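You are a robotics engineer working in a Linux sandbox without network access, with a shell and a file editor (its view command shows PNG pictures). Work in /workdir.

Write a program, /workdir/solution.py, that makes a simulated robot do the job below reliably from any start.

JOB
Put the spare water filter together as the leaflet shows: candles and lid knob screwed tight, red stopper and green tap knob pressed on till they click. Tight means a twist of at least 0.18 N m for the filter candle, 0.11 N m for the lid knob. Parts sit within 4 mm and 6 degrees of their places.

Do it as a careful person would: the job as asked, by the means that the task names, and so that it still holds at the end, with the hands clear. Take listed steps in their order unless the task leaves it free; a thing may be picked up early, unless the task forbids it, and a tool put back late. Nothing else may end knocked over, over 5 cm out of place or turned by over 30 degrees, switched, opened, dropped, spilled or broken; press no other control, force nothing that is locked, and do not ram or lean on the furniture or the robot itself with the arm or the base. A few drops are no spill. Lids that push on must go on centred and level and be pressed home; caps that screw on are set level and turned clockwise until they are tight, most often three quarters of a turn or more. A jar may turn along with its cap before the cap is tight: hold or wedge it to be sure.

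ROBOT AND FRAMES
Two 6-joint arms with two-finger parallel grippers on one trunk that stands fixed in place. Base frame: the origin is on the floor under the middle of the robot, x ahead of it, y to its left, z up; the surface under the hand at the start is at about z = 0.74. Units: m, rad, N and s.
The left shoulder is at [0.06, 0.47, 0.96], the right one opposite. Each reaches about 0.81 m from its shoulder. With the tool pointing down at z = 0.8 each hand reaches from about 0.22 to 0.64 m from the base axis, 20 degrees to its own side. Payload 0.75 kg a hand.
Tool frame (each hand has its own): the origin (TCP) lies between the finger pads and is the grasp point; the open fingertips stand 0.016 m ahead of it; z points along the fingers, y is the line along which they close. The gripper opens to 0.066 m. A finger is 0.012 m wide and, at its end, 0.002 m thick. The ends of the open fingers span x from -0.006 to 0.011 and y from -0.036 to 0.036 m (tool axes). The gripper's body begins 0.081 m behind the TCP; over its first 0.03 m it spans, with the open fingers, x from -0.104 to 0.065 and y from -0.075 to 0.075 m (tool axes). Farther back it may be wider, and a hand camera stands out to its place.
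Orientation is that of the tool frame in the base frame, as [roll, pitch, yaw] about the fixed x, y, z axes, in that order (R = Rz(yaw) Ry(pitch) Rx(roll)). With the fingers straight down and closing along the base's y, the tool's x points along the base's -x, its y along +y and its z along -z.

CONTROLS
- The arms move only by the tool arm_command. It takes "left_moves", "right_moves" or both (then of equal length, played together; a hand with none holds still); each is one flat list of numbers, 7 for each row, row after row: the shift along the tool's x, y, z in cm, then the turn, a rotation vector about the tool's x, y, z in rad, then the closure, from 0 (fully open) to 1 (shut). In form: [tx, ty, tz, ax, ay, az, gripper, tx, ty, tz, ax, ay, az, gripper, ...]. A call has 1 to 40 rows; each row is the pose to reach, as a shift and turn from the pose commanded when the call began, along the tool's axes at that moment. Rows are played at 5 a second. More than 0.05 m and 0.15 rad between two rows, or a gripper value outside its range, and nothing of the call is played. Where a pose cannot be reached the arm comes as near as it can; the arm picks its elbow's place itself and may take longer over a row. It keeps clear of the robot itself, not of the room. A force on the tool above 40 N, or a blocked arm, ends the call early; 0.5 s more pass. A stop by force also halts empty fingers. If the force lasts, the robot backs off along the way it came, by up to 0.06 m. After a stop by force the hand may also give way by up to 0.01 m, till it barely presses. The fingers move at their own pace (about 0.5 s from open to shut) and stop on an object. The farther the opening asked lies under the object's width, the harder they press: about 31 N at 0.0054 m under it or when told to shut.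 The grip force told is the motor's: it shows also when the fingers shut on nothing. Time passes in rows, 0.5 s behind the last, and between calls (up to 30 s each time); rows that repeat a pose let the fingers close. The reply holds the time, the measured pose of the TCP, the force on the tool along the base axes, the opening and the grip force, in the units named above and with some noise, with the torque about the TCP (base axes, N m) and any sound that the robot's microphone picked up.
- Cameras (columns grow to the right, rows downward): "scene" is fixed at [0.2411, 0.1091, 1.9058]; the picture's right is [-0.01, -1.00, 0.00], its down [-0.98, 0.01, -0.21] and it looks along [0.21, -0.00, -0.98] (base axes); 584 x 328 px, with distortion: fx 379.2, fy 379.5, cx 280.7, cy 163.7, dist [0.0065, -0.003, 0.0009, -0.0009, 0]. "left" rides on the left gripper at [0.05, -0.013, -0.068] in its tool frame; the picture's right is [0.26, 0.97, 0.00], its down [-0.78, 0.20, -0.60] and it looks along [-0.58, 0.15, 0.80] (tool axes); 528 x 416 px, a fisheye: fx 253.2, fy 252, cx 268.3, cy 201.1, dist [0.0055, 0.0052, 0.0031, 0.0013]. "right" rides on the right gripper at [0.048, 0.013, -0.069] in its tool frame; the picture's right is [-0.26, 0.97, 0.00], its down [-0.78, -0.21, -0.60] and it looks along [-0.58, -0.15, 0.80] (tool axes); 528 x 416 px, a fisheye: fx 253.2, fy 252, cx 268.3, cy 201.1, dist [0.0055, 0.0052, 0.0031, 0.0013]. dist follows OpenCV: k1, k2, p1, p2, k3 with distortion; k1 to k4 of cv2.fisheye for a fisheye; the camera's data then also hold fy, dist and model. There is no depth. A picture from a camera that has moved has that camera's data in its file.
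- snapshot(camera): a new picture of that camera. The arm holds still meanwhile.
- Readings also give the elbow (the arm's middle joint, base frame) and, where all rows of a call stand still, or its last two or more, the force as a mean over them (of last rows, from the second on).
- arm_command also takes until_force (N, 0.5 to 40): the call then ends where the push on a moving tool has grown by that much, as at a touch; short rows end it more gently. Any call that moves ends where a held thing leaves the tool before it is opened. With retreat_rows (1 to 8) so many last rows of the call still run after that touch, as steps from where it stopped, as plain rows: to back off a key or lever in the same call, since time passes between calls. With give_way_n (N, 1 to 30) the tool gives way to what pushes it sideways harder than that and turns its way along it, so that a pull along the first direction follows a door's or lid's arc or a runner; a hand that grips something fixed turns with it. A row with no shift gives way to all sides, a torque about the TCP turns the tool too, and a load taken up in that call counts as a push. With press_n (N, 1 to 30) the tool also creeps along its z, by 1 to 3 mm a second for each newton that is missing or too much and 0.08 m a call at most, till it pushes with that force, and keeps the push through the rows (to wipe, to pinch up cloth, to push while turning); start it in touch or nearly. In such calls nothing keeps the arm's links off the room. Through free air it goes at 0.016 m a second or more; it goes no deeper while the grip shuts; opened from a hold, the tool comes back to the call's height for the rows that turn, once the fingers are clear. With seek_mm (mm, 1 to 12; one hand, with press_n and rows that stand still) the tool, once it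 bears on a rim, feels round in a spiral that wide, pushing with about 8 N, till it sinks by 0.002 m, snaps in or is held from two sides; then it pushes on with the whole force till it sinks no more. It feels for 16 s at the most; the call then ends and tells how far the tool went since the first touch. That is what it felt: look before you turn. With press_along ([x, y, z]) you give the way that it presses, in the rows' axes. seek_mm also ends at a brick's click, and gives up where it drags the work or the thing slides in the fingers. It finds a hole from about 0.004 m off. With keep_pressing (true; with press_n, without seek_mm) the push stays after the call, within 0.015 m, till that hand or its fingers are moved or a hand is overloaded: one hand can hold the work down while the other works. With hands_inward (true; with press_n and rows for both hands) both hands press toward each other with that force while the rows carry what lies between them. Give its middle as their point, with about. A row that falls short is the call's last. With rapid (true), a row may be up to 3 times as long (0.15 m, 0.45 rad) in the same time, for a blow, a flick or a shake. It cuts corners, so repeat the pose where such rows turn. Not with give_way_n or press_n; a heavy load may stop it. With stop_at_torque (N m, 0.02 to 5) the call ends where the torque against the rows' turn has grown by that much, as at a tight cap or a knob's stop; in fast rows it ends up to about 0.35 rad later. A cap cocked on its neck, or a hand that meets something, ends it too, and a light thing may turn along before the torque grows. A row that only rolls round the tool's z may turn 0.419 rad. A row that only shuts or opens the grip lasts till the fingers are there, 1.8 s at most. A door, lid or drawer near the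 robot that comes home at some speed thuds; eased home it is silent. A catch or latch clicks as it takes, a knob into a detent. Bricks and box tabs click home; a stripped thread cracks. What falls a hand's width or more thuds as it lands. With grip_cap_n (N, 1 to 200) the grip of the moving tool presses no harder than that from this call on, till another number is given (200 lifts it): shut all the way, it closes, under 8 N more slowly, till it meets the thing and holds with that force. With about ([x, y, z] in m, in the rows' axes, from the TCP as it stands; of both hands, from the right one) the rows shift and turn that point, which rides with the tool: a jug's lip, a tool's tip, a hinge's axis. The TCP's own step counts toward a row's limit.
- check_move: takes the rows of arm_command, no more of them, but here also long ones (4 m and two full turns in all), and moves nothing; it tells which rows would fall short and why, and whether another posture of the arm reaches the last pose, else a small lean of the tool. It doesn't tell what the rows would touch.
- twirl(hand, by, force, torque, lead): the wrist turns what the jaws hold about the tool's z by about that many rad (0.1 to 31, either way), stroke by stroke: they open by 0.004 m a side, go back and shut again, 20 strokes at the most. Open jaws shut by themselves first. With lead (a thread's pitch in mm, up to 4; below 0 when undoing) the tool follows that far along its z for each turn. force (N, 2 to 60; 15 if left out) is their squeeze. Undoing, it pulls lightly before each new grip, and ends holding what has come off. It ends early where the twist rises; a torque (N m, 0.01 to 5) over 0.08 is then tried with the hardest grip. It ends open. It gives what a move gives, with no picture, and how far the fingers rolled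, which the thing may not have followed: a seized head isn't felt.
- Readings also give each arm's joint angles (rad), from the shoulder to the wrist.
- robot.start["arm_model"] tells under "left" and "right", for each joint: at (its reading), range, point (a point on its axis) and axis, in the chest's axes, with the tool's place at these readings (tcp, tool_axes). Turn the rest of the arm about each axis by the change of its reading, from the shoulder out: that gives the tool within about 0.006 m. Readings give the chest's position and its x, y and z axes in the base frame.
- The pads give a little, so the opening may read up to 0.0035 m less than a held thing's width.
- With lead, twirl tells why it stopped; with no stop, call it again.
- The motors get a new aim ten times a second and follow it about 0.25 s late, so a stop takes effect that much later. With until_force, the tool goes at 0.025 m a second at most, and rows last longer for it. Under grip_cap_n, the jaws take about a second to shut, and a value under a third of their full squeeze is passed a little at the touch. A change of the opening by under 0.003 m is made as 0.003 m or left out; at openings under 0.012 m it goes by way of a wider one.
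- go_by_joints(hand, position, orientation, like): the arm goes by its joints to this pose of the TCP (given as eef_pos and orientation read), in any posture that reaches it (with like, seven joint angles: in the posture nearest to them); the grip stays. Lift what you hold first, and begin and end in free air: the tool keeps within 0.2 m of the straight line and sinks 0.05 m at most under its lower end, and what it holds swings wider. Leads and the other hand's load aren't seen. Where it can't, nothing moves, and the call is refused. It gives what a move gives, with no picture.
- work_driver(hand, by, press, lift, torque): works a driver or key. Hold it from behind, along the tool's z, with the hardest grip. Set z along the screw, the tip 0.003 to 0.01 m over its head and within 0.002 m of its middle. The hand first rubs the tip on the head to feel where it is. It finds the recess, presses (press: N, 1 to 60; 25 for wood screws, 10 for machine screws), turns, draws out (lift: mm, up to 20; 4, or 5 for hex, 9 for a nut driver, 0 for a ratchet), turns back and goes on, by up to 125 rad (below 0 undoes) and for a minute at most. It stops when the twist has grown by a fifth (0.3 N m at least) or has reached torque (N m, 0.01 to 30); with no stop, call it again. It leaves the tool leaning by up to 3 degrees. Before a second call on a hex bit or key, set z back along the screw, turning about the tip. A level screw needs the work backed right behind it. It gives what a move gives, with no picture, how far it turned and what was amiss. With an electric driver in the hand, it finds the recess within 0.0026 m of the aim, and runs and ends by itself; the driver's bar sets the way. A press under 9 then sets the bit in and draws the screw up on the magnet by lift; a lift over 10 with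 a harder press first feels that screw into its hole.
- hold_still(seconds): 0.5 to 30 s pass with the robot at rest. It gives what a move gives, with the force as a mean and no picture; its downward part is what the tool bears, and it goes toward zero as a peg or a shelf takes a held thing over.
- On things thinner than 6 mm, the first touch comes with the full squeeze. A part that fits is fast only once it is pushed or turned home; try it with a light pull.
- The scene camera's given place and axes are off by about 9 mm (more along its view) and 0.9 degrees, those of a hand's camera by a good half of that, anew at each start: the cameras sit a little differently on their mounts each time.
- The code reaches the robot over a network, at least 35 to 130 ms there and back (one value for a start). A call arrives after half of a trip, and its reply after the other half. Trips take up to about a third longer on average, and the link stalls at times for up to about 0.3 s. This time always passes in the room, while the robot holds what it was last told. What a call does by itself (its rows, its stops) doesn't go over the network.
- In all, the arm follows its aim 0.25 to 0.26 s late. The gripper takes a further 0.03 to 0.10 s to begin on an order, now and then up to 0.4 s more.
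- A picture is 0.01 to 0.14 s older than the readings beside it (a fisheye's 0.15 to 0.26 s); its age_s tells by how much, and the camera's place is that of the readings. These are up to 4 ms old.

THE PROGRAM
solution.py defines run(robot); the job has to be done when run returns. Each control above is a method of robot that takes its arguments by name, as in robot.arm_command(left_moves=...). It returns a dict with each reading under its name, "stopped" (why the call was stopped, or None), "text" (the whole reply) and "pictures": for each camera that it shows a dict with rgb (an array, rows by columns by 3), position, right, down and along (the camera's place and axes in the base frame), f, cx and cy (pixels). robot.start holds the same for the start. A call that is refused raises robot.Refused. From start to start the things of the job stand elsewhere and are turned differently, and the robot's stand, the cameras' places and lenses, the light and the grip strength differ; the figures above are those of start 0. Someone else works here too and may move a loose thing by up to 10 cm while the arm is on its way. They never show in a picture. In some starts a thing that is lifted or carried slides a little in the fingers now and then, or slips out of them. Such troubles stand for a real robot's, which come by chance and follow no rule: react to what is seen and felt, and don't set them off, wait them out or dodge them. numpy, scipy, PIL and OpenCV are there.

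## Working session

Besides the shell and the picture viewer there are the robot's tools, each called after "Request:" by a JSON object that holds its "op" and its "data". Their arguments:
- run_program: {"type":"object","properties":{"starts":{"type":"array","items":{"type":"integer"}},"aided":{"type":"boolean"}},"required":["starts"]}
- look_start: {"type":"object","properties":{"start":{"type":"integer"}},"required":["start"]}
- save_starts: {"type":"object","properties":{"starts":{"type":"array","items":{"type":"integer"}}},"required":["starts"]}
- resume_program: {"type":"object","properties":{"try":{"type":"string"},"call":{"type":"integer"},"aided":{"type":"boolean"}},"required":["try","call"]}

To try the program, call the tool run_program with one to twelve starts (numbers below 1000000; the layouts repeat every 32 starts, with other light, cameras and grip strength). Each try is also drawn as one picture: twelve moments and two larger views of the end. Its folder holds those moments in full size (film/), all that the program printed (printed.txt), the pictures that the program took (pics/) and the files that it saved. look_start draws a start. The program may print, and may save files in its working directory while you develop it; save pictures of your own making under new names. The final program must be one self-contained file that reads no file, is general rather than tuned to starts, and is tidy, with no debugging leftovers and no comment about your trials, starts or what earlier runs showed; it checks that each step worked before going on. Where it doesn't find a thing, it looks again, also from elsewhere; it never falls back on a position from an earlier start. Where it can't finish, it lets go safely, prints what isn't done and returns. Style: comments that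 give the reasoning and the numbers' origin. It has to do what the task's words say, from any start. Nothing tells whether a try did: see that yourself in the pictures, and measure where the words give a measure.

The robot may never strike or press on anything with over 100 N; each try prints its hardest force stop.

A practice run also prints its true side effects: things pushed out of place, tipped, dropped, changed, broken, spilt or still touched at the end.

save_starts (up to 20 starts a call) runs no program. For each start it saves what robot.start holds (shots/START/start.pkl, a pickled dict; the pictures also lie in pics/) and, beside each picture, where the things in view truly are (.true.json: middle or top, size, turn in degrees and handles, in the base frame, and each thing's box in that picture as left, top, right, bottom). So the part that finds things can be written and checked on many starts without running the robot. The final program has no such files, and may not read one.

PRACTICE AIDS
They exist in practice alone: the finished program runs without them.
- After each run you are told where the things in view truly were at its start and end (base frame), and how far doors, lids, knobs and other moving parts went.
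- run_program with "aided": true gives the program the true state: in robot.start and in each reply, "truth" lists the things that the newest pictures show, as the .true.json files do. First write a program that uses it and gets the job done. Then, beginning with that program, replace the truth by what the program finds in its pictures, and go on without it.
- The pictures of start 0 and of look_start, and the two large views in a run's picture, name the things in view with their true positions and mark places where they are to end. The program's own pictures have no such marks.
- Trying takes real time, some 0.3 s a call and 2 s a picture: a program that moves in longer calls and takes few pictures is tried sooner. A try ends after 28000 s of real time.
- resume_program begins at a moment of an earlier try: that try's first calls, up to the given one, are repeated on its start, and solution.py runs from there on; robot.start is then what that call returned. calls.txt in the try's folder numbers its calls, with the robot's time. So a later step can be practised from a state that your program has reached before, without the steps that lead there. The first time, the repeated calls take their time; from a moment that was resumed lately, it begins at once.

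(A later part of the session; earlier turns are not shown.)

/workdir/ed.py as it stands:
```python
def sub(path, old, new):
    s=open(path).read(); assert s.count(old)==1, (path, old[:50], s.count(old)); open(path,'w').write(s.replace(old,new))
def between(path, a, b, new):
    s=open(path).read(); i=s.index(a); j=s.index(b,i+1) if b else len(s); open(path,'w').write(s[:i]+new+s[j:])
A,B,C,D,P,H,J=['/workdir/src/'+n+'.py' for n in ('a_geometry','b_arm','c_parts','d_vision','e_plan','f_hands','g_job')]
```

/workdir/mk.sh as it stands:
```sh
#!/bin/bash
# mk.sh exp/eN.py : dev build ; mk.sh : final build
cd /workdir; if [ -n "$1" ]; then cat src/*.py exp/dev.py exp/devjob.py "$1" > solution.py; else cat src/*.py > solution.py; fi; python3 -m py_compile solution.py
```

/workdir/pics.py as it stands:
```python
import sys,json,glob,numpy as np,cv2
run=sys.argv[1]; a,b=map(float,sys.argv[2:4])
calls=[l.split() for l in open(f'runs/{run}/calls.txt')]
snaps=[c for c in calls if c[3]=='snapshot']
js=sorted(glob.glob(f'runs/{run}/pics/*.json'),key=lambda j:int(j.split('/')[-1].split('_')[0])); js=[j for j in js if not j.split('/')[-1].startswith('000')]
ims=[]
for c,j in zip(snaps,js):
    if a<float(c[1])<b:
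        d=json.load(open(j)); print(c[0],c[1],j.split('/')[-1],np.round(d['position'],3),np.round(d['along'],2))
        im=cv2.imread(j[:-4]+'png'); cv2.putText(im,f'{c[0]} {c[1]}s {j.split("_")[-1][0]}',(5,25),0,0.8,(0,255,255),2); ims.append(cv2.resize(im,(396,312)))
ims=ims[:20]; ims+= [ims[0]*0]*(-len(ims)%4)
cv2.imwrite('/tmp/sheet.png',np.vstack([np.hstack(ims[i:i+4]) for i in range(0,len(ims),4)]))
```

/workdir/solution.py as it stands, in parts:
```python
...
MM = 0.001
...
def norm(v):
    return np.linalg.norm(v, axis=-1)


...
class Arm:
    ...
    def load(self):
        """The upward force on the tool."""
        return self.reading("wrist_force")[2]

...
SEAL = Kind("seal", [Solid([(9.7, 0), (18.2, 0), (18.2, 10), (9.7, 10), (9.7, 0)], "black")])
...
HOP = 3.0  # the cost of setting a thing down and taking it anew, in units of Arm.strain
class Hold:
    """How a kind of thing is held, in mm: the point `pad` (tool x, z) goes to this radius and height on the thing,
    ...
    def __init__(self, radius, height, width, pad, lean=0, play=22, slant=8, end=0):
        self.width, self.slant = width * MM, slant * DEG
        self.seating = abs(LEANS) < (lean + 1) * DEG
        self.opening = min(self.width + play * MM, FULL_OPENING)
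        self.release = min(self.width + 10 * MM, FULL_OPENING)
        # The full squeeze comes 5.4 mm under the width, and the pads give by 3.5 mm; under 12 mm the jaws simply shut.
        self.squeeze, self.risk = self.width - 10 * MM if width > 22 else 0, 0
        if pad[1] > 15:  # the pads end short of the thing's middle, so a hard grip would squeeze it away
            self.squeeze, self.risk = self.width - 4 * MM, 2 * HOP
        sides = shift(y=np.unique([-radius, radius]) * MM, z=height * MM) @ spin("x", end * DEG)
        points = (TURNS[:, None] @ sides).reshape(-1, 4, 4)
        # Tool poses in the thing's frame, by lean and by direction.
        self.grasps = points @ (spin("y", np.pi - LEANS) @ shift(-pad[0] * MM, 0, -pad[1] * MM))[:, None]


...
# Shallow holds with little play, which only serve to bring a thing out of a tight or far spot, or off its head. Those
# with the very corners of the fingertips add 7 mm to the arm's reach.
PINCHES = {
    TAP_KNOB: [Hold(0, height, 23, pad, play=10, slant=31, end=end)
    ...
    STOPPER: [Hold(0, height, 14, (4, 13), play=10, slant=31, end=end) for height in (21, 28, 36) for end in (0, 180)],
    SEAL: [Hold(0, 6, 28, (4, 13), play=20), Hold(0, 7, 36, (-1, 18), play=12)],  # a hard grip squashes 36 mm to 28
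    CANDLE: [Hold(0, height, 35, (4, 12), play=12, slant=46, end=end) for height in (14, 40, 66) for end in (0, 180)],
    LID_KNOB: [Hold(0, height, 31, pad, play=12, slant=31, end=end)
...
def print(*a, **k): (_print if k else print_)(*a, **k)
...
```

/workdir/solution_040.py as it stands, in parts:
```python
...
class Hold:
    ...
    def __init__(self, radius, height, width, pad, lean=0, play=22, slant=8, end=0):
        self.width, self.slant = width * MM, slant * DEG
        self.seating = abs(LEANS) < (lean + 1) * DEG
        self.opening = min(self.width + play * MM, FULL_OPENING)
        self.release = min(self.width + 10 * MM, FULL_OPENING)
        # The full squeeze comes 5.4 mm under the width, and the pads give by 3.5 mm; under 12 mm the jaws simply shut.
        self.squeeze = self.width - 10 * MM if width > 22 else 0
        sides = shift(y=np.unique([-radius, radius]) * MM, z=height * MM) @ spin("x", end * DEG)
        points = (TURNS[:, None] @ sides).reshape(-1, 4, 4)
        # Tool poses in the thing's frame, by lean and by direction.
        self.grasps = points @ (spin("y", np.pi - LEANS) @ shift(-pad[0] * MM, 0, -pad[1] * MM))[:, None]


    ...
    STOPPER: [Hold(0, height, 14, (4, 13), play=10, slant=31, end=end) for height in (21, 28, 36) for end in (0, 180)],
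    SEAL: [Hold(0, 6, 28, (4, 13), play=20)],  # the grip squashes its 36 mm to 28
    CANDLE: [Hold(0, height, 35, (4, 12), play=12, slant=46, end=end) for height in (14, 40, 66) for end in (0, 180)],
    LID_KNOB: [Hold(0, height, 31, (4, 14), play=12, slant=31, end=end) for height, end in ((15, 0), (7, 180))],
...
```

```bash
cd /workdir; cut -c1-230 runs/043_start154/log.txt | head -70
```

```text
[743] GAUGE [-0.0002  0.0032  0.    ]
[743] STEP put the second seal on
[743] MISHAP Setback in the step 'put the second seal on': resumed.
[774]   saw seal 2.4 3.1 1.3 tilt 3/0 score 0.58 n 139 moved 1.2/2.6
[774]  find_again seal 2.9 3.1 0.2
[774]  next_move seal right pinch lean 50 cost 21.4 from [ 0.785 -0.301] -> None [ 0.6  -0.3   0.74]
[784]   saw seal 3.0 2.9 0.5 score 0.78 n 75 moved 0.4/0.1
[790]  lower -0.2 F 1
[792]    >> arm_command {} stopped in row 2 (right hand): the held thing left the tool
[792]  close seal w 33.1 relax moved [0.2 0.  0.3] close moved [-0.4  1.   0. ] F 0
[792]  grasp seal width 33.1 tool miss [-1.5  3.4  0.1]
[793]    >> arm_command {} stopped in row 4 (right hand): the held thing left the tool
[793] MISHAP Setback in the step 'put the second seal on': the seal slipped out of the fingers.
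[797]   saw held seal -3.2 0.7 22.2 score -0.13 n 54 moved 0.0/0.0
[803]   saw held seal -180.6 0.4 16.7 score -0.15 n 54 moved 0.0/0.0
[813]  lower 2.7 F 8 held seal -181.0 -0.4 -0.3 | 
[816]  let_go seal -180.2 -0.4 0.0 
[816]  next_move seal right lean 0 cost 2.1 from [ 0.602 -0.3  ] -> upper chamber [ 0.322 -0.107  0.865]
[828]   saw upper chamber 0.3 -0.0 0.9 yaw 0.6 score 0.74 n 298 moved 0.6/0.3
[836]   saw seal -180.2 -0.4 0.0 score -0.15 n 66 moved 0.0/0.0
[836] MISHAP Setback in the step 'put the second seal on': the seal is not where it was.
[876]   saw seal 2.8 3.0 0.8 tilt 2/0 score 0.59 n 138 moved 0.7/1.9
[876]  find_again seal 3.0 3.2 0.2
[904]   saw lid -1.4 0.6 0.1 score 0.88 n 342 moved 0.1/0.1
[904]  find_again lid -1.4 0.5 0.1
[918]   saw crock 0.2 0.7 -0.0 yaw 0.8 score 0.44 n 92 moved 1.0/0.6
[918]  find_again crock 0.2 0.7 -0.0 yaw 0.8
[969] FAILED Traceback (most recent call last):
  File "solution.py", line 2678, in run
    job.persist(name, once)
    ~~~~~~~~~~~^^^^^^^^^^^^
  File "solution.py", line 2404, in persist
    return step()
  File "solution.py", line 2677, in once
    return step()
  File "solution.py", line 2386, in <lambda>
    ("put the second seal on", lambda: self.fit_seal(SOCKETS[1])),
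                                       ~~~~~~~~~~~~~^^^^^^^^^^^^
  File "solution.py", line 2358, in fit_seal
    arm, seat = self.insert(seal, Seat(self.one(CHAMBER), socket @ shift(z=0.003)), 7.5 * MM)
                ~~~~~~~~~~~^^^^^^^^^^^^^^^^^^^^^^^^^^^^^^^^^^^^^^^^^^^^^^^^^^^^^^^^^^^^^^^^^^
  File "solution.py", line 2222, in insert
    arm, seat = self.bring(thing, seat, depth)
                ~~~~~~~~~~^^^^^^^^^^^^^^^^^^^^
  File "solution.py", line 2216, in bring
    self.carry_out(self.next_move(thing, seat), seat)
                   ~~~~~~~~~~~~~~^^^^^^^^^^^^^
  File "solution.py", line 2586, in g
    r = f(self, *a, **k); log(f' {name} {show(self, r, *a, **k)}'); return r
  File "solution.py", line 1390, in next_move
    or self.make_room(thing, thing.T, [hold] + PINCHES.get(thing.kind, [])))
       ~~~~~~~~~~~~~~^^^^^^^^^^^^^^^^^^^^^^^^^^^^^^^^^^^^^^^^^^^^^^^^^^^^^^
  File "solution.py", line 1465, in make_room
    raise Trouble(f"no way was found to take the {thing.name} where it has to go")
<run_path>.Trouble: no way was found to take the seal where it has to go

[972] GAVE UP
```

```bash
cd /workdir && cat > /tmp/e.py <<'EOF'
from ed import *
sub(P, '''        self.squeeze, self.risk = self.width - 10 * MM if width > 22 else 0, 0
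        if pad[1] > 15:  # the pads end short of the thing's middle, so a hard grip would squeeze it away
            self.squeeze, self.risk = self.width - 4 * MM, 2 * HOP
''', '''        self.squeeze = self.width - 10 * MM if width > 22 else 0
        self.risk = 2 * HOP * (pad[1] > 15)  # the pads end short of the thing's middle and might squeeze it away
''')
sub(P, '''    SEAL: [Hold(0, 6, 28, (4, 13), play=20), Hold(0, 7, 36, (-1, 18), play=12)],  # a hard grip squashes 36 mm to 28
''', '''    SEAL: [Hold(0, 6, 28, (4, 13), play=20)],  # the grip squashes its 36 mm to 28
''')
sub(P, '''# with the very corners of the fingertips add 7 mm to the arm's reach.
''', '''# with the very corners of the fingertips add 7 mm to the arm's reach; they hold hard things only.
''')
EOF
python3 /tmp/e.py; ./mk.sh; python3 exp/lint.py; awk 'length>120' solution.py; diff solution_040.py solution.py; rm -rf src_v11; cp -r src src_v11; cp solution.py solution_044.py
```

```text
undefined []
unused ['_'] []
outline {'gap'}
2439 lines
1185a1186
>         self.risk = 2 * HOP * (pad[1] > 15)  # the pads end short of the thing's middle and might squeeze it away
1205c1206,1207
< # Shallow holds with little play, which only serve to bring a thing out of a tight or far spot, or off its head.
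---
> # Shallow holds with little play, which only serve to bring a thing out of a tight or far spot, or off its head. Those
> # with the very corners of the fingertips add 7 mm to the arm's reach; they hold hard things only.
1207c1209,1210
<     TAP_KNOB: [Hold(0, height, 23, (4, 14), play=10, slant=31, end=end) for height, end in ((14, 0), (6, 180))],
---
>     TAP_KNOB: [Hold(0, height, 23, pad, play=10, slant=31, end=end)
>                for height, pad, end in ((14, (4, 14), 0), (6, (4, 14), 180), (16, (-1, 18), 0))],
1213c1216,1217
<     LID_KNOB: [Hold(0, height, 31, (4, 14), play=12, slant=31, end=end) for height, end in ((15, 0), (7, 180))],
---
>     LID_KNOB: [Hold(0, height, 31, pad, play=12, slant=31, end=end)
>                for height, pad, end in ((15, (4, 14), 0), (7, (4, 14), 180), (17, (-1, 18), 0))],
1436c1440
<                 pick = self.costs_at(arm, thing, hold, thing.T, hold.opening) + (hold is not proper)
---
>                 pick = self.costs_at(arm, thing, hold, thing.T, hold.opening) + (hold is not proper) + hold.risk
```

Request:
{"op": "run_program", "data": {"starts": [212,213,214,215,216,217,218,219,220,221,222,223], "aided": false}}

```text
start 212: the program ran to its end; ended at 2367 s after 1737 calls; force stops 0; side effects: none; picture: runs/044_start212/film.png
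truly, at the start (base frame, m): filter crock middle [0.55, 0.045, 0.8], turned -60.0 degrees; mineral cartridge middle [0.341, 0.225, 0.778], turned -159.0 degrees; filter collar middle [0.576, 0.299, 0.75], turned 69.0 degrees; upper chamber middle [0.499, -0.201, 0.787], turned -177.0 degrees; filter lid middle [0.369, 0.433, 0.762], turned 91.0 degrees; candle seal middle [0.325, -0.512, 0.745], turned 34.0 degrees; candle seal middle [0.69, -0.308, 0.745], turned -168.0 degrees; tap knob middle [0.289, 0.012, 0.75], turned 134.0 degrees; blanking stopper middle [0.584, -0.367, 0.749], turned -2.0 degrees; lid knob middle [0.485, 0.447, 0.751], turned -93.0 degrees; filter candle middle [0.72, -0.179, 0.757], turned -81.0 degrees; filter candle middle [0.312, -0.167, 0.757], turned 87.0 degrees; candle holder middle [0.37, -0.335, 0.748], turned -90.0 degrees
truly, at the end (base frame, m): filter crock middle [0.311, -0.096, 0.8], turned -60.0 degrees; filter collar middle [0.333, -0.081, 0.862], turned 137.0 degrees; upper chamber middle [0.333, -0.082, 0.909], turned -57.0 degrees; filter lid middle [0.334, -0.082, 0.972], turned -71.0 degrees; tap knob middle [0.23, -0.143, 0.806], turned -176.0 degrees; lid knob middle [0.334, -0.082, 0.994], turned 60.0 degrees; candle holder middle [0.367, -0.337, 0.748], turned -90.0 degrees
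Setback in the step 'place the crock': the crock is not where it was.
The filter is put together.

start 213: the program ran to its end; ended at 2059 s after 1453 calls; force stops 0; side effects: none; picture: runs/044_start213/film.png
truly, at the start (base frame, m): filter crock middle [0.501, 0.008, 0.8], turned -96.0 degrees; mineral cartridge middle [0.562, 0.391, 0.778], turned 27.0 degrees; filter collar middle [0.517, 0.215, 0.75], turned -86.0 degrees; upper chamber middle [0.564, -0.181, 0.787], turned 6.0 degrees; filter lid middle [0.308, 0.21, 0.762], turned -108.0 degrees; candle seal middle [0.588, -0.396, 0.745], turned -58.0 degrees; candle seal middle [0.415, -0.381, 0.745], turned 167.0 degrees; tap knob middle [0.601, -0.321, 0.75], turned -76.0 degrees; blanking stopper middle [0.536, -0.406, 0.749], turned -150.0 degrees; lid knob middle [0.426, 0.356, 0.751], turned -77.0 degrees; filter candle middle [0.414, -0.211, 0.757], turned -111.0 degrees; filter candle middle [0.31, -0.082, 0.757], turned -93.0 degrees; candle holder middle [0.32, -0.335, 0.748], turned -90.0 degrees
truly, at the end (base frame, m): filter crock middle [0.327, -0.093, 0.8], turned -95.0 degrees; filter collar middle [0.353, -0.095, 0.862], turned 124.0 degrees; upper chamber middle [0.353, -0.096, 0.909], turned -96.0 degrees; filter lid middle [0.352, -0.096, 0.972], turned 126.0 degrees; tap knob middle [0.233, -0.085, 0.806], turned 0.0 degrees; lid knob middle [0.352, -0.096, 0.994], turned -26.0 degrees; candle holder middle [0.314, -0.337, 0.748], turned -92.0 degrees
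Setback in the step 'put the cartridge in': the cartridge is not where it was.
The filter is put together.

start 214: the program ran to its end; ended at 2451 s after 1764 calls; force stops 0; side effects: none; picture: runs/044_start214/film.png
truly, at the start (base frame, m): filter crock middle [0.525, 0.044, 0.8], turned -107.0 degrees; mineral cartridge middle [0.511, 0.518, 0.778], turned -25.0 degrees; filter collar middle [0.595, 0.331, 0.75], turned 89.0 degrees; upper chamber middle [0.704, -0.18, 0.787], turned 60.0 degrees; filter lid middle [0.379, 0.33, 0.762], turned 100.0 degrees; candle seal middle [0.487, -0.154, 0.745], turned -99.0 degrees; candle seal middle [0.475, -0.371, 0.745], turned -135.0 degrees; tap knob middle [0.316, -0.155, 0.75], turned -86.0 degrees; blanking stopper middle [0.342, -0.398, 0.749], turned -155.0 degrees; lid knob middle [0.64, 0.492, 0.751], turned 38.0 degrees; filter candle middle [0.298, -0.3, 0.757], turned 0.0 degrees; filter candle middle [0.526, -0.269, 0.757], turned -49.0 degrees; candle holder middle [0.37, -0.285, 0.748], turned -90.0 degrees
truly, at the end (base frame, m): filter crock middle [0.313, -0.076, 0.8], turned -108.0 degrees; filter collar middle [0.337, -0.083, 0.862], turned 74.0 degrees; upper chamber middle [0.335, -0.083, 0.909], turned -105.0 degrees; filter lid middle [0.335, -0.085, 0.972], turned -50.0 degrees; tap knob middle [0.224, -0.048, 0.806], turned 95.0 degrees; lid knob middle [0.335, -0.085, 0.994], turned -112.0 degrees; candle holder middle [0.371, -0.287, 0.748], turned -92.0 degrees
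Setback in the step 'press the stopper in': the hand met something on its way to the stopper.
Setback in the step 'screw the second candle in': the candle slipped out of the fingers.
The filter is put together.

start 215: the program ran to its end; ended at 2149 s after 1539 calls; force stops 0; side effects: none; picture: runs/044_start215/film.png
truly, at the start (base frame, m): filter crock middle [0.538, -0.047, 0.8], turned -92.0 degrees; mineral cartridge middle [0.554, 0.317, 0.778], turned 150.0 degrees; filter collar middle [0.554, 0.133, 0.75], turned -92.0 degrees; upper chamber middle [0.548, -0.235, 0.787], turned -85.0 degrees; filter lid middle [0.37, 0.184, 0.762], turned -89.0 degrees; candle seal middle [0.495, -0.497, 0.745], turned 24.0 degrees; candle seal middle [0.573, -0.433, 0.745], turned -74.0 degrees; tap knob middle [0.435, -0.508, 0.75], turned -85.0 degrees; blanking stopper middle [0.299, -0.372, 0.749], turned -158.0 degrees; lid knob middle [0.423, 0.347, 0.751], turned -44.0 degrees; filter candle middle [0.567, -0.362, 0.757], turned 155.0 degrees; filter candle middle [0.634, -0.503, 0.757], turned 95.0 degrees; candle holder middle [0.334, -0.264, 0.748], turned -76.0 degrees
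truly, at the end (base frame, m): filter crock middle [0.324, -0.063, 0.8], turned -93.0 degrees; filter collar middle [0.349, -0.064, 0.862], turned -121.0 degrees; upper chamber middle [0.348, -0.065, 0.909], turned -90.0 degrees; filter lid middle [0.349, -0.065, 0.972], turned 151.0 degrees; tap knob middle [0.23, -0.058, 0.806], turned -12.0 degrees; lid knob middle [0.349, -0.065, 0.994], turned 159.0 degrees; candle holder middle [0.329, -0.271, 0.748], turned -79.0 degrees
Setback in the step 'place the crock': the lid knob is not where it was.
The filter is put together.

start 216: the program ran to its end; ended at 2284 s after 1652 calls; force stops 0; side effects: none; picture: runs/044_start216/film.png
truly, at the start (base frame, m): filter crock middle [0.437, 0.06, 0.8], turned -80.0 degrees; mineral cartridge middle [0.621, 0.408, 0.778], turned 139.0 degrees; filter collar middle [0.57, 0.263, 0.75], turned -84.0 degrees; upper chamber middle [0.615, -0.184, 0.787], turned -167.0 degrees; filter lid middle [0.358, 0.263, 0.762], turned -95.0 degrees; candle seal middle [0.347, -0.148, 0.745], turned -149.0 degrees; candle seal middle [0.401, -0.465, 0.745], turned 21.0 degrees; tap knob middle [0.457, -0.213, 0.75], turned -144.0 degrees; blanking stopper middle [0.42, -0.485, 0.749], turned -86.0 degrees; lid knob middle [0.525, 0.432, 0.751], turned -135.0 degrees; filter candle middle [0.494, -0.398, 0.757], turned -43.0 degrees; filter candle middle [0.67, -0.354, 0.757], turned 16.0 degrees; candle holder middle [0.37, -0.285, 0.748], turned -90.0 degrees
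truly, at the end (base frame, m): filter crock middle [0.327, -0.085, 0.8], turned -82.0 degrees; filter collar middle [0.352, -0.083, 0.862], turned -90.0 degrees; upper chamber middle [0.352, -0.083, 0.909], turned -82.0 degrees; filter lid middle [0.353, -0.082, 0.972], turned 128.0 degrees; tap knob middle [0.233, -0.098, 0.806], turned 70.0 degrees; lid knob middle [0.353, -0.082, 0.994], turned -9.0 degrees; candle holder middle [0.364, -0.289, 0.748], turned -93.0 degrees
Setback in the step 'place the crock': the crock is not where it was.
The filter is put together.

start 217: the program ran to its end; ended at 2358 s after 1754 calls; force stops 0; side effects: none; picture: runs/044_start217/film.png
truly, at the start (base frame, m): filter crock middle [0.51, 0.017, 0.8], turned 90.0 degrees; mineral cartridge middle [0.388, 0.452, 0.778], turned 77.0 degrees; filter collar middle [0.499, 0.206, 0.75], turned -96.0 degrees; upper chamber middle [0.491, -0.164, 0.787], turned 0.0 degrees; filter lid middle [0.29, 0.241, 0.762], turned -95.0 degrees; candle seal middle [0.454, -0.353, 0.745], turned -164.0 degrees; candle seal middle [0.592, -0.428, 0.745], turned -143.0 degrees; tap knob middle [0.357, -0.205, 0.75], turned 126.0 degrees; blanking stopper middle [0.545, -0.317, 0.749], turned -80.0 degrees; lid knob middle [0.519, 0.448, 0.751], turned -140.0 degrees; filter candle middle [0.628, -0.238, 0.757], turned -44.0 degrees; filter candle middle [0.285, 0.02, 0.757], turned -39.0 degrees; candle holder middle [0.32, -0.335, 0.748], turned -90.0 degrees
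truly, at the end (base frame, m): filter crock middle [0.317, -0.061, 0.8], turned 89.0 degrees; filter collar middle [0.291, -0.061, 0.862], turned -132.0 degrees; upper chamber middle [0.291, -0.06, 0.909], turned 87.0 degrees; filter lid middle [0.293, -0.059, 0.972], turned 86.0 degrees; tap knob middle [0.412, -0.062, 0.806], turned -34.0 degrees; lid knob middle [0.293, -0.059, 0.994], turned 74.0 degrees; candle holder middle [0.311, -0.338, 0.748], turned -90.0 degrees
Setback in the step 'line the upper chamber up again': the upper chamber does not come into line with the crock.
The filter is put together.

start 218: the program ran to its end; ended at 1952 s after 1407 calls; force stops 0; side effects: none; picture: runs/044_start218/film.png
truly, at the start (base frame, m): filter crock middle [0.524, -0.052, 0.8], turned -107.0 degrees; mineral cartridge middle [0.345, 0.303, 0.778], turned -175.0 degrees; filter collar middle [0.55, 0.153, 0.75], turned -91.0 degrees; upper chamber middle [0.575, -0.254, 0.787], turned -89.0 degrees; filter lid middle [0.341, 0.169, 0.762], turned -95.0 degrees; candle seal middle [0.522, -0.52, 0.745], turned -104.0 degrees; candle seal middle [0.703, -0.367, 0.745], turned -164.0 degrees; tap knob middle [0.45, -0.245, 0.75], turned 167.0 degrees; blanking stopper middle [0.545, -0.455, 0.749], turned -129.0 degrees; lid knob middle [0.589, 0.363, 0.751], turned 110.0 degrees; filter candle middle [0.394, -0.535, 0.757], turned 12.0 degrees; filter candle middle [0.324, -0.219, 0.757], turned -120.0 degrees; candle holder middle [0.37, -0.385, 0.748], turned -90.0 degrees
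truly, at the end (base frame, m): filter crock middle [0.322, -0.078, 0.8], turned -109.0 degrees; filter collar middle [0.346, -0.087, 0.862], turned -100.0 degrees; upper chamber middle [0.346, -0.088, 0.909], turned -110.0 degrees; filter lid middle [0.345, -0.088, 0.972], turned 98.0 degrees; tap knob middle [0.233, -0.048, 0.806], turned -168.0 degrees; lid knob middle [0.345, -0.088, 0.994], turned -54.0 degrees; candle holder middle [0.364, -0.387, 0.748], turned -91.0 degrees
The filter is put together.

start 219: the program ran to its end; ended at 2117 s after 1537 calls; force stops 0; side effects: none; picture: runs/044_start219/film.png
truly, at the start (base frame, m): filter crock middle [0.488, -0.037, 0.8], turned -87.0 degrees; mineral cartridge middle [0.443, 0.358, 0.778], turned -137.0 degrees; filter collar middle [0.556, 0.173, 0.75], turned -89.0 degrees; upper chamber middle [0.625, -0.251, 0.787], turned -179.0 degrees; filter lid middle [0.356, 0.193, 0.762], turned -96.0 degrees; candle seal middle [0.475, -0.369, 0.745], turned 120.0 degrees; candle seal middle [0.452, -0.259, 0.745], turned -127.0 degrees; tap knob middle [0.394, -0.175, 0.75], turned 65.0 degrees; blanking stopper middle [0.298, -0.294, 0.749], turned -145.0 degrees; lid knob middle [0.631, 0.388, 0.751], turned 24.0 degrees; filter candle middle [0.542, -0.467, 0.757], turned -61.0 degrees; filter candle middle [0.584, -0.373, 0.757], turned 123.0 degrees; candle holder middle [0.37, -0.385, 0.748], turned -90.0 degrees
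truly, at the end (base frame, m): filter crock middle [0.333, -0.08, 0.8], turned -92.0 degrees; filter collar middle [0.358, -0.081, 0.862], turned -46.0 degrees; upper chamber middle [0.357, -0.081, 0.909], turned -89.0 degrees; filter lid middle [0.358, -0.081, 0.972], turned -86.0 degrees; tap knob middle [0.239, -0.078, 0.806], turned -45.0 degrees; lid knob middle [0.358, -0.081, 0.994], turned -136.0 degrees; candle holder middle [0.364, -0.387, 0.748], turned -91.0 degrees
Setback in the step 'place the crock': the crock is not where it was.
The filter is put together.

start 220: the program ran to its end; ended at 2282 s after 1569 calls; force stops 0; side effects: none; picture: runs/044_start220/film.png
truly, at the start (base frame, m): filter crock middle [0.461, -0.028, 0.8], turned -91.0 degrees; mineral cartridge middle [0.613, -0.01, 0.778], turned -13.0 degrees; filter collar middle [0.554, 0.182, 0.75], turned -84.0 degrees; upper chamber middle [0.581, -0.26, 0.787], turned 91.0 degrees; filter lid middle [0.351, 0.205, 0.762], turned -103.0 degrees; candle seal middle [0.63, -0.091, 0.745], turned -89.0 degrees; candle seal middle [0.339, -0.24, 0.745], turned -134.0 degrees; tap knob middle [0.457, -0.471, 0.75], turned -137.0 degrees; blanking stopper middle [0.311, -0.292, 0.749], turned 93.0 degrees; lid knob middle [0.59, 0.416, 0.751], turned 77.0 degrees; filter candle middle [0.376, -0.167, 0.757], turned 103.0 degrees; filter candle middle [0.556, -0.416, 0.757], turned -131.0 degrees; candle holder middle [0.37, -0.385, 0.748], turned -90.0 degrees; water filter leaflet middle [0.771, 0.168, 0.873], turned -91.0 degrees
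truly, at the end (base frame, m): filter crock middle [0.323, -0.091, 0.8], turned -92.0 degrees; filter collar middle [0.349, -0.092, 0.862], turned -77.0 degrees; upper chamber middle [0.349, -0.093, 0.909], turned -89.0 degrees; filter lid middle [0.349, -0.094, 0.972], turned 119.0 degrees; tap knob middle [0.229, -0.088, 0.806], turned 162.0 degrees; lid knob middle [0.349, -0.094, 0.994], turned 134.0 degrees; candle holder middle [0.367, -0.386, 0.748], turned -91.0 degrees
The filter is put together.

start 221: the program ran to its end; ended at 2245 s after 1574 calls; force stops 0; side effects: none; picture: runs/044_start221/film.png
truly, at the start (base frame, m): filter crock middle [0.484, -0.102, 0.8], turned 179.0 degrees; mineral cartridge middle [0.603, 0.235, 0.778], turned -1.0 degrees; filter collar middle [0.555, 0.105, 0.75], turned -90.0 degrees; upper chamber middle [0.648, -0.353, 0.787], turned -22.0 degrees; filter lid middle [0.367, 0.157, 0.762], turned -83.0 degrees; candle seal middle [0.531, -0.498, 0.745], turned 103.0 degrees; candle seal middle [0.304, -0.443, 0.745], turned 120.0 degrees; tap knob middle [0.339, -0.228, 0.75], turned 142.0 degrees; blanking stopper middle [0.457, -0.457, 0.749], turned -174.0 degrees; lid knob middle [0.434, 0.372, 0.751], turned -92.0 degrees; filter candle middle [0.473, -0.614, 0.757], turned -66.0 degrees; filter candle middle [0.331, -0.142, 0.757], turned 172.0 degrees; candle holder middle [0.37, -0.435, 0.748], turned -90.0 degrees
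truly, at the end (base frame, m): filter crock middle [0.32, -0.055, 0.8], turned 175.0 degrees; filter collar middle [0.317, -0.082, 0.862], turned -138.0 degrees; upper chamber middle [0.317, -0.083, 0.909], turned 176.0 degrees; filter lid middle [0.317, -0.083, 0.972], turned 166.0 degrees; tap knob middle [0.327, 0.039, 0.806], turned 133.0 degrees; lid knob middle [0.317, -0.083, 0.994], turned 113.0 degrees; candle holder middle [0.36, -0.435, 0.748], turned -90.0 degrees
The filter is put together.

start 222: the program ran to its end; ended at 2321 s after 1685 calls; force stops 0; side effects: none; picture: runs/044_start222/film.png
truly, at the start (base frame, m): filter crock middle [0.436, -0.043, 0.8], turned 89.0 degrees; mineral cartridge middle [0.342, 0.32, 0.778], turned 73.0 degrees; filter collar middle [0.604, 0.149, 0.75], turned 1.0 degrees; upper chamber middle [0.553, -0.242, 0.787], turned -24.0 degrees; filter lid middle [0.4, 0.166, 0.762], turned -7.0 degrees; candle seal middle [0.576, -0.429, 0.745], turned 69.0 degrees; candle seal middle [0.455, -0.408, 0.745], turned -57.0 degrees; tap knob middle [0.282, -0.16, 0.75], turned 6.0 degrees; blanking stopper middle [0.311, -0.433, 0.749], turned -141.0 degrees; lid knob middle [0.54, 0.328, 0.751], turned 17.0 degrees; filter candle middle [0.389, -0.243, 0.757], turned 138.0 degrees; filter candle middle [0.685, -0.494, 0.757], turned 48.0 degrees; candle holder middle [0.376, -0.372, 0.748], turned -95.0 degrees
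truly, at the end (base frame, m): filter crock middle [0.348, -0.072, 0.8], turned 87.0 degrees; filter collar middle [0.322, -0.072, 0.862], turned -73.0 degrees; upper chamber middle [0.324, -0.071, 0.909], turned 88.0 degrees; filter lid middle [0.324, -0.07, 0.972], turned -118.0 degrees; tap knob middle [0.442, -0.077, 0.806], turned 84.0 degrees; lid knob middle [0.324, -0.07, 0.994], turned 124.0 degrees; candle holder middle [0.366, -0.376, 0.748], turned -96.0 degrees
Setback in the step 'put the first seal on': the fingers did not close on the seal.
The filter is put together.

start 223: the program ran to its end; ended at 1981 s after 1467 calls; force stops 0; side effects: none; picture: runs/044_start223/film.png
truly, at the start (base frame, m): filter crock middle [0.514, 0.048, 0.8], turned 85.0 degrees; mineral cartridge middle [0.485, 0.467, 0.778], turned -35.0 degrees; filter collar middle [0.55, 0.245, 0.75], turned 89.0 degrees; upper chamber middle [0.644, -0.153, 0.787], turned 78.0 degrees; filter lid middle [0.303, 0.192, 0.762], turned -91.0 degrees; candle seal middle [0.282, -0.154, 0.745], turned -85.0 degrees; candle seal middle [0.452, -0.498, 0.745], turned 18.0 degrees; tap knob middle [0.466, -0.195, 0.75], turned 138.0 degrees; blanking stopper middle [0.401, -0.13, 0.749], turned -145.0 degrees; lid knob middle [0.305, 0.316, 0.751], turned -9.0 degrees; filter candle middle [0.583, -0.379, 0.757], turned 132.0 degrees; filter candle middle [0.436, -0.365, 0.757], turned 53.0 degrees; candle holder middle [0.32, -0.335, 0.748], turned -90.0 degrees; water filter leaflet middle [0.773, 0.195, 0.873], turned -91.0 degrees
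truly, at the end (base frame, m): filter crock middle [0.326, -0.043, 0.8], turned 81.0 degrees; filter collar middle [0.301, -0.039, 0.862], turned 38.0 degrees; upper chamber middle [0.3, -0.04, 0.909], turned 78.0 degrees; filter lid middle [0.3, -0.04, 0.972], turned 109.0 degrees; tap knob middle [0.419, -0.058, 0.806], turned 112.0 degrees; lid knob middle [0.3, -0.04, 0.994], turned -159.0 degrees; candle holder middle [0.31, -0.337, 0.748], turned -91.0 degrees
The filter is put together.
```

```bash
cd /workdir; cmp solution.py solution_044.py && cmp solution.py runs/044_start212/solution.py && echo same; cat > /tmp/v.py <<'EOF'
import numpy as np, json, glob, cv2
# crock middle, turn; collar; chamber, turn; lid; tap knob  (from the end truth of run 044)
E={212:((.311,-.096),-60,(.333,-.081),(.333,-.082),-57,(.334,-.082),(.23,-.143)),
213:((.327,-.093),-95,(.353,-.095),(.353,-.096),-96,(.352,-.096),(.233,-.085)),
214:((.313,-.076),-108,(.337,-.083),(.335,-.083),-105,(.335,-.085),(.224,-.048)),
215:((.324,-.063),-93,(.349,-.064),(.348,-.065),-90,(.349,-.065),(.23,-.058)),
216:((.327,-.085),-82,(.352,-.083),(.352,-.083),-82,(.353,-.082),(.233,-.098)),
217:((.317,-.061),89,(.291,-.061),(.291,-.06),87,(.293,-.059),(.412,-.062)),
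218:((.322,-.078),-109,(.346,-.087),(.346,-.088),-110,(.345,-.088),(.233,-.048)),
219:((.333,-.08),-92,(.358,-.081),(.357,-.081),-89,(.358,-.081),(.239,-.078)),
220:((.323,-.091),-92,(.349,-.092),(.349,-.093),-89,(.349,-.094),(.229,-.088)),
221:((.32,-.055),175,(.317,-.082),(.317,-.083),176,(.317,-.083),(.327,.039)),
222:((.348,-.072),87,(.322,-.072),(.324,-.071),88,(.324,-.07),(.442,-.077)),
223:((.326,-.043),81,(.301,-.039),(.3,-.04),78,(.3,-.04),(.419,-.058))}
ims=[]
for s,(c,a,co,ch,b,l,k) in E.items():
    d=np.array([np.sin(np.radians(a)),-np.cos(np.radians(a))]); ax=np.array(c)-0.026*d
    f=lambda p,o=ax:'%.1f'%(1000*np.linalg.norm(np.array(p)-o))
    print(s,'collar',f(co),'chamber',f(ch),'turn',b-a,'lid',f(l),'tap knob',f(k,ax+0.1205*d))
    js=sorted(glob.glob(f'runs/044_start{s}/pics/*.json'),key=lambda j:int(j.split('/')[-1].split('_')[0]))
    best=None
    for j in js[len(js)//2:]:
        d=json.load(open(j))
        if d.get('model')!='fisheye' or d['position'][2]<1.05: continue
        v=np.r_[ax,0.93]-d['position']; x,y,z=[v@d[n] for n in('right','down','along')]
        t=np.arctan2(np.hypot(x,y),z); u=np.array([x,y])/np.hypot(x,y)*t*d['f']+[d['cx'],d['cy']]
        if np.hypot(*v[:2])>0.09 or not(70<u[0]<458 and 40<u[1]<250): continue
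        im=cv2.imread(j[:-4]+'png'); crop=cv2.getRectSubPix(im,(200,200),tuple(u)); p=crop.astype(int)
        if ((p[...,2]>1.8*p[...,1]+10)&(p[...,2]>1.8*p[...,0]+10)&(p[...,2]>55))[40:160,40:160].sum()>40: best=(j,crop)
    im=cv2.resize(best[1],(380,380)); cv2.putText(im,f'{s} {best[0].split("/")[-1][:-5]}',(5,22),0,0.7,(0,255,255),2); ims.append(im)
cv2.imwrite('/tmp/inner.png',np.vstack([np.hstack(ims[i:i+4]) for i in range(0,12,4)]))
E2=[cv2.resize(cv2.imread(f'runs/044_start{s}/film.png')[600:,:640],(480,300)) for s in E]
cv2.imwrite('/tmp/ends.png',np.vstack([np.hstack(E2[i:i+3]) for i in range(0,12,3)]))
EOF
python3 /tmp/v.py
```

```text
same
212 collar 2.1 chamber 1.1 turn 3 lid 1.1 tap knob 0.9
213 collar 0.3 chamber 0.7 turn -1 lid 1.2 tap knob 0.3
214 collar 1.3 chamber 2.9 turn 3 lid 2.9 tap knob 1.5
215 collar 1.0 chamber 2.1 turn 3 lid 1.2 tap knob 0.4
216 collar 1.8 chamber 1.8 turn 0 lid 0.7 tap knob 0.4
217 collar 0.5 chamber 0.5 turn -2 lid 2.5 tap knob 0.8Traceback (most recent call last):
  File "/tmp/v.py", line 30, in <module>
    im=cv2.resize(best[1],(380,380)); cv2.putText(im,f'{s} {best[0].split("/")[-1][:-5]}',(5,22),0,0.7,(0,255,255),2); ims.append(im)
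                  ~~~~^^^
TypeError: 'NoneType' object is not subscriptable
```

View /tmp/inner.png

```text
The path /tmp/inner.png does not exist. Please provide a valid path.
```

View /tmp/ends.png

```text
The path /tmp/ends.png does not exist. Please provide a valid path.
```

```bash
cd /workdir && python3 - <<'EOF'
s=open('/tmp/v.py').read()
a=s.index("        if ((p[...,2]>1.8"); b=s.index("    im=cv2.resize(best")
s=s[:a]+"""        hsv=cv2.cvtColor(crop,cv2.COLOR_BGR2HSV)[55:145,55:145].astype(int)
        red=((hsv[...,0]<8)|(hsv[...,0]>170))&(hsv[...,1]>110)&(hsv[...,2]>25)
        if red.sum()>60: best=(j,crop)
    if best is None: best=('none.json',np.zeros((200,200,3),np.uint8))
"""+s[b:]
s=s.replace("np.hypot(*v[:2])>0.09 or not(70<u[0]<458 and 40<u[1]<250)","np.hypot(*v[:2])>0.11 or not(50<u[0]<478 and 10<u[1]<300)")
open('/tmp/v.py','w').write(s)
EOF
python3 /tmp/v.py
```

```text
212 collar 2.1 chamber 1.1 turn 3 lid 1.1 tap knob 0.9
213 collar 0.3 chamber 0.7 turn -1 lid 1.2 tap knob 0.3
214 collar 1.3 chamber 2.9 turn 3 lid 2.9 tap knob 1.5
215 collar 1.0 chamber 2.1 turn 3 lid 1.2 tap knob 0.4
216 collar 1.8 chamber 1.8 turn 0 lid 0.7 tap knob 0.4
217 collar 0.5 chamber 0.5 turn -2 lid 2.5 tap knob 0.8
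218 collar 0.8 chamber 1.6 turn -1 lid 2.2 tap knob 0.8
219 collar 1.0 chamber 2.0 turn 3 lid 1.0 tap knob 1.4
220 collar 0.1 chamber 1.1 turn 3 lid 2.1 tap knob 0.5
221 collar 1.3 chamber 2.2 turn 1 lid 2.2 tap knob 1.2
222 collar 1.4 chamber 2.0 turn 1 lid 2.1 tap knob 0.4
223 collar 0.7 chamber 1.1 turn -3 lid 1.1 tap knob 0.4
```

View /tmp/inner.png

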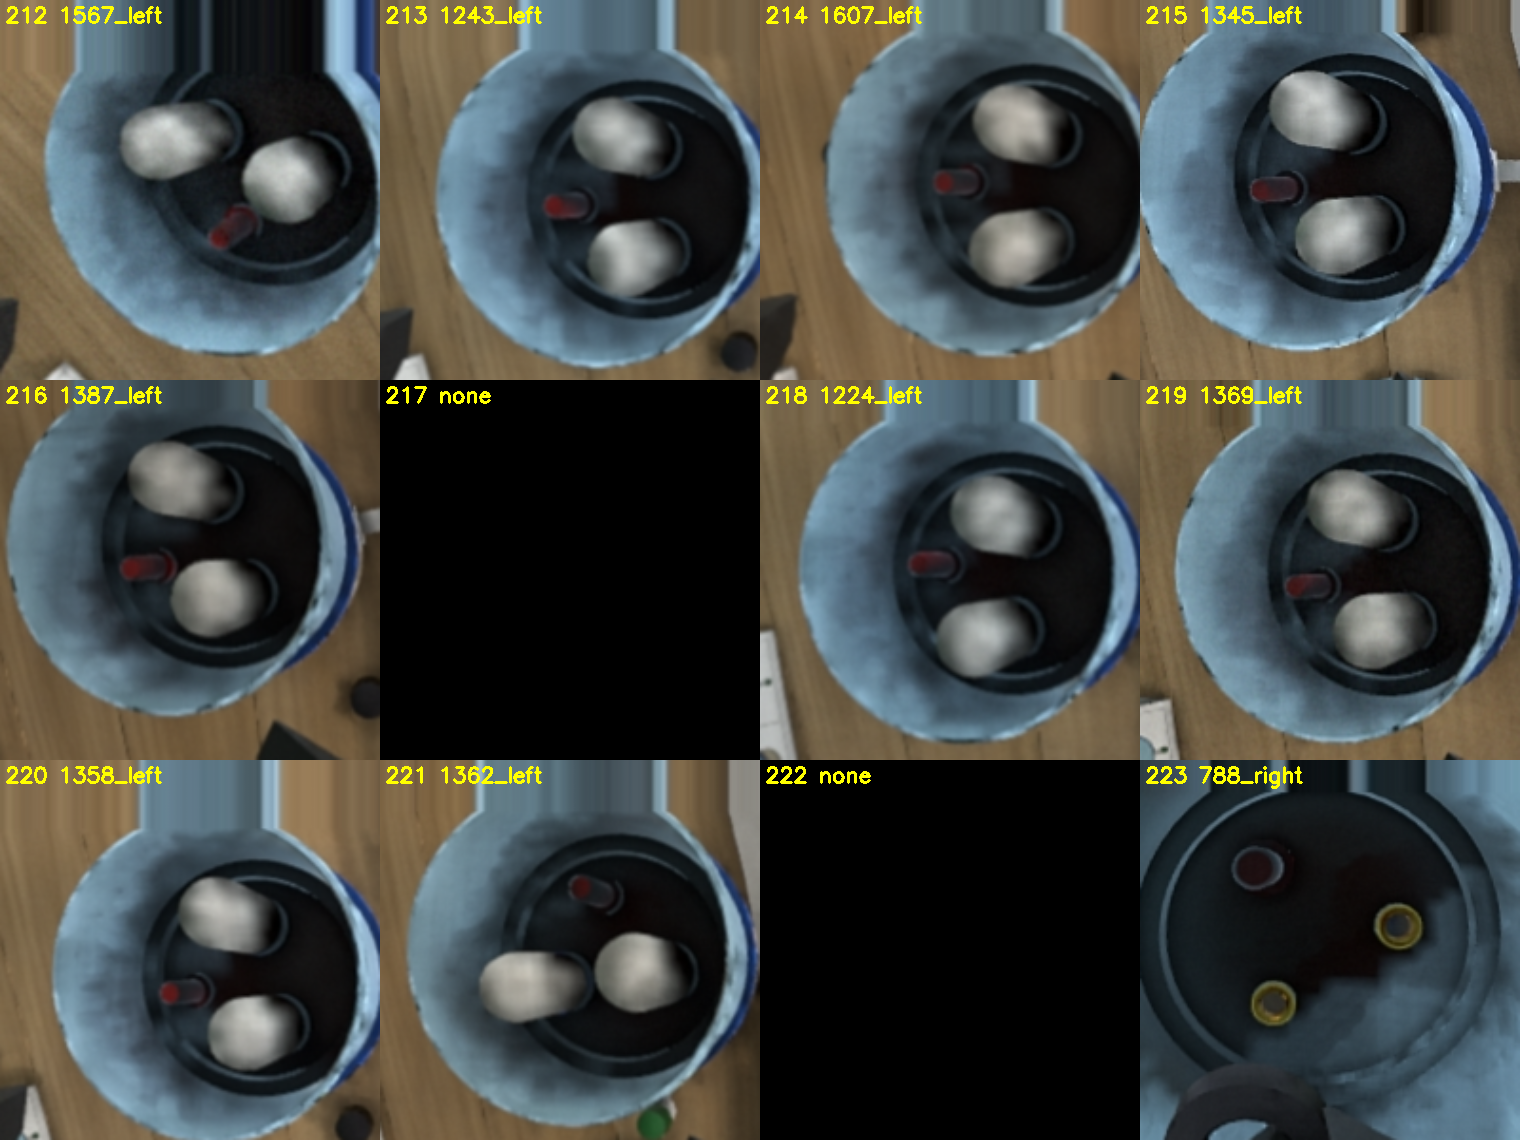

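View /tmp/ends.png

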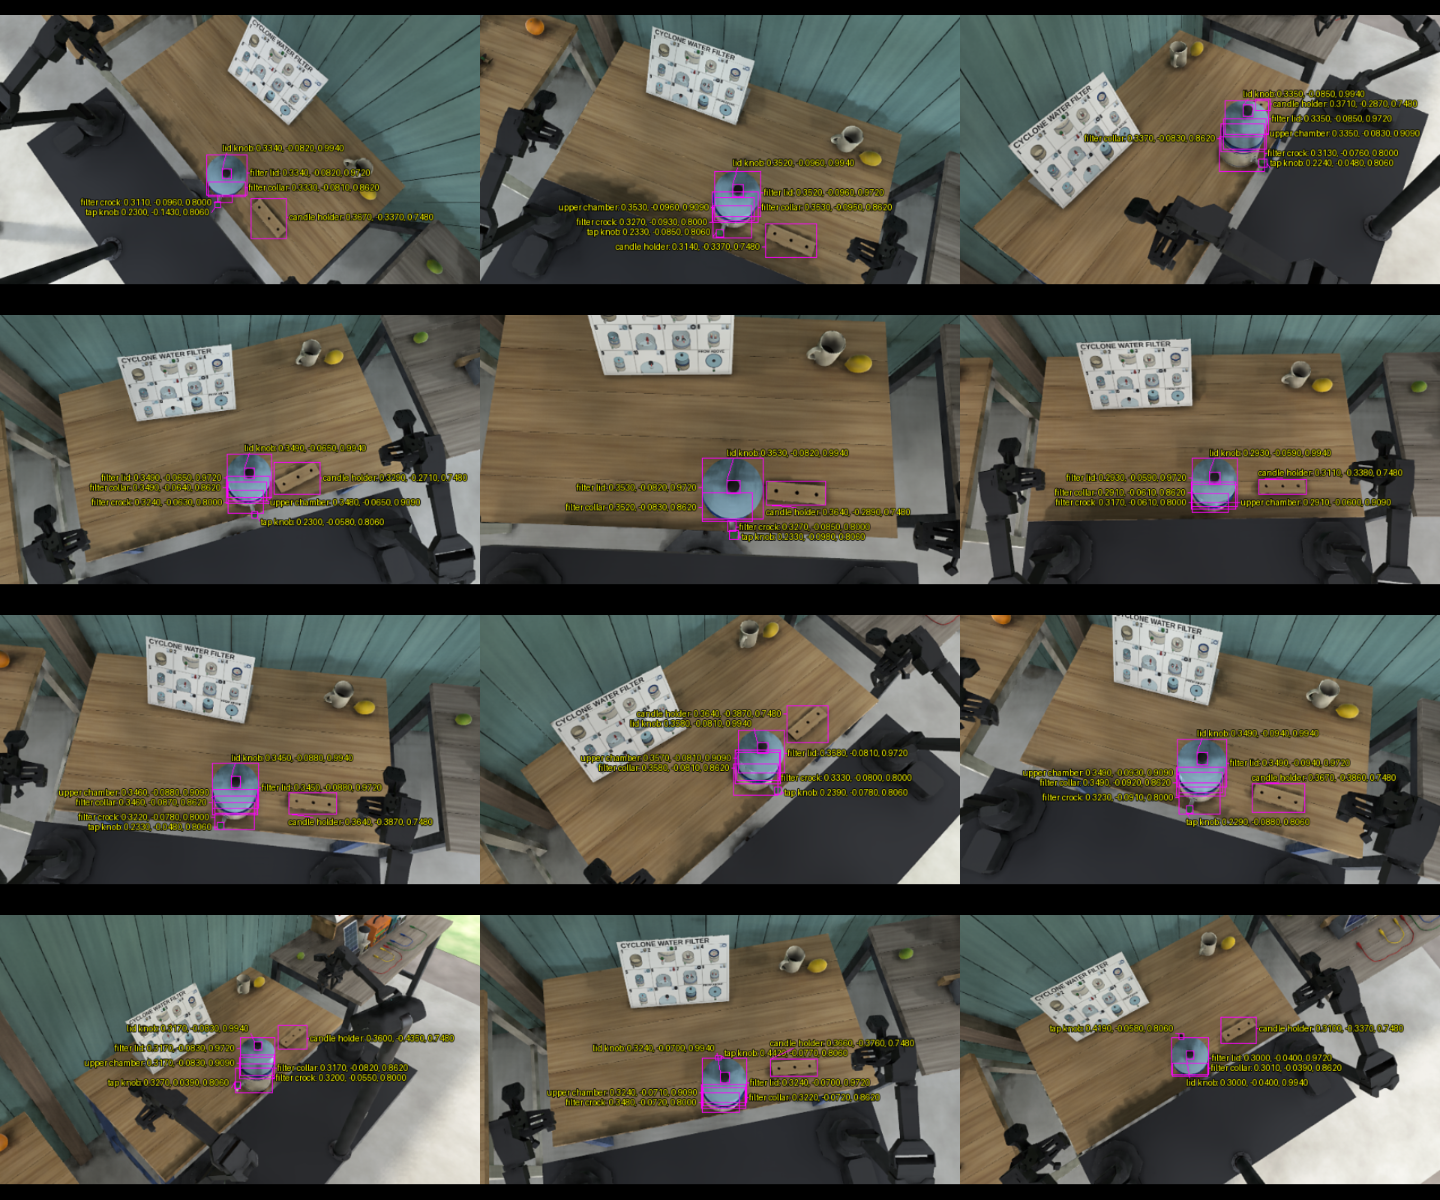

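```bash
cd /workdir && cat > /tmp/w.py <<'EOF'
import glob,json,cv2,numpy as np
rows=[]
for s in (217,222,223):
    js=sorted(glob.glob(f'runs/044_start{s}/pics/*.json'),key=lambda j:int(j.split('/')[-1].split('_')[0]))
    P=[json.load(open(j))['position'] for j in js]
    # the lid is the last but one thing taken from the table: go back from its low views to the high ones before
    hi=[i for i in range(len(js)-45,len(js)) if P[i][2]>1.08]
    ims=[]
    for i in hi[:14:2][:6]:
        im=cv2.resize(cv2.imread(js[i][:-4]+'png')[:300,60:460],(300,225)); cv2.putText(im,f'{s} {js[i].split("/")[-1][:-5]}',(5,215),0,0.6,(0,255,255),2); ims.append(im)
    rows.append(np.hstack(ims))
cv2.imwrite('/tmp/inner2.png',np.vstack(rows))
EOF
python3 /tmp/w.py; python3 pics.py 044_start214 1500 1950 | head -24
```

```text
1116 1513.3 1178_right.json [ 0.38  -0.317  0.958] [-0.12 -0.63 -0.77]
1119 1516.7 1181_right.json [ 0.39  -0.423  0.941] [-0.43 -0.02 -0.9 ]
1127 1531.0 1189_right.json [ 0.513 -0.414  0.824] [ 0.08  0.98 -0.16]
1138 1542.5 1200_right.json [ 0.515 -0.414  0.803] [ 0.08  0.98 -0.19]
1146 1553.9 1208_right.json [ 0.531 -0.248  1.041] [-0.22  0.24 -0.94]
1150 1557.7 1212_right.json [ 0.584 -0.342  1.022] [-0.44  0.56 -0.7 ]
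1154 1562.0 1216_right.json [ 0.535 -0.161  1.02 ] [-0.33 -0.31 -0.89]
1157 1568.2 1219_right.json [ 0.528 -0.32   1.022] [-0.17  0.3  -0.94]
1160 1571.5 1222_right.json [ 0.51  -0.432  1.003] [ 0.11  0.74 -0.66]
1163 1574.9 1226_right.json [ 0.418 -0.318  0.995] [ 0.51  0.33 -0.79]
1166 1581.8 1229_right.json [ 0.395 -0.342  0.965] [ 0.21  0.28 -0.94]
1170 1585.5 1233_right.json [ 0.305 -0.394  0.948] [ 0.55  0.52 -0.65]
1176 1592.8 1239_right.json [ 0.484 -0.456  0.823] [ 0.26  0.95 -0.16]
1186 1603.5 1249_right.json [ 0.484 -0.452  0.803] [ 0.27  0.95 -0.17]
1193 1617.0 1256_right.json [ 0.374 -0.368  0.923] [-0.12  0.2  -0.97]
1215 1641.8 1278_right.json [ 0.326 -0.129  1.077] [ 0.35 -0.25 -0.9 ]
1219 1645.5 1282_right.json [ 0.26  -0.059  1.066] [ 0.62 -0.53 -0.58]
1224 1654.5 1287_right.json [ 0.352 -0.393  0.947] [ 0.26  0.5  -0.83]
1234 1664.8 1298_right.json [ 0.35  -0.394  0.918] [ 0.24  0.5  -0.83]
1241 1675.7 1305_right.json [ 0.37  -0.105  1.118] [-0.56 -0.07 -0.82]
1349 1849.9 1415_right.json [ 0.198 -0.042  0.999] [-0.2   0.27 -0.94]
1352 1853.1 1418_right.json [ 0.279 -0.014  0.989] [-0.65 -0.07 -0.75]
1356 1857.3 1422_right.json [ 0.31  -0.095  1.144] [-0.32  0.12 -0.94]
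1359 1860.3 1425_right.json [ 0.399 -0.147  1.124] [-0.67  0.26 -0.7 ]
```

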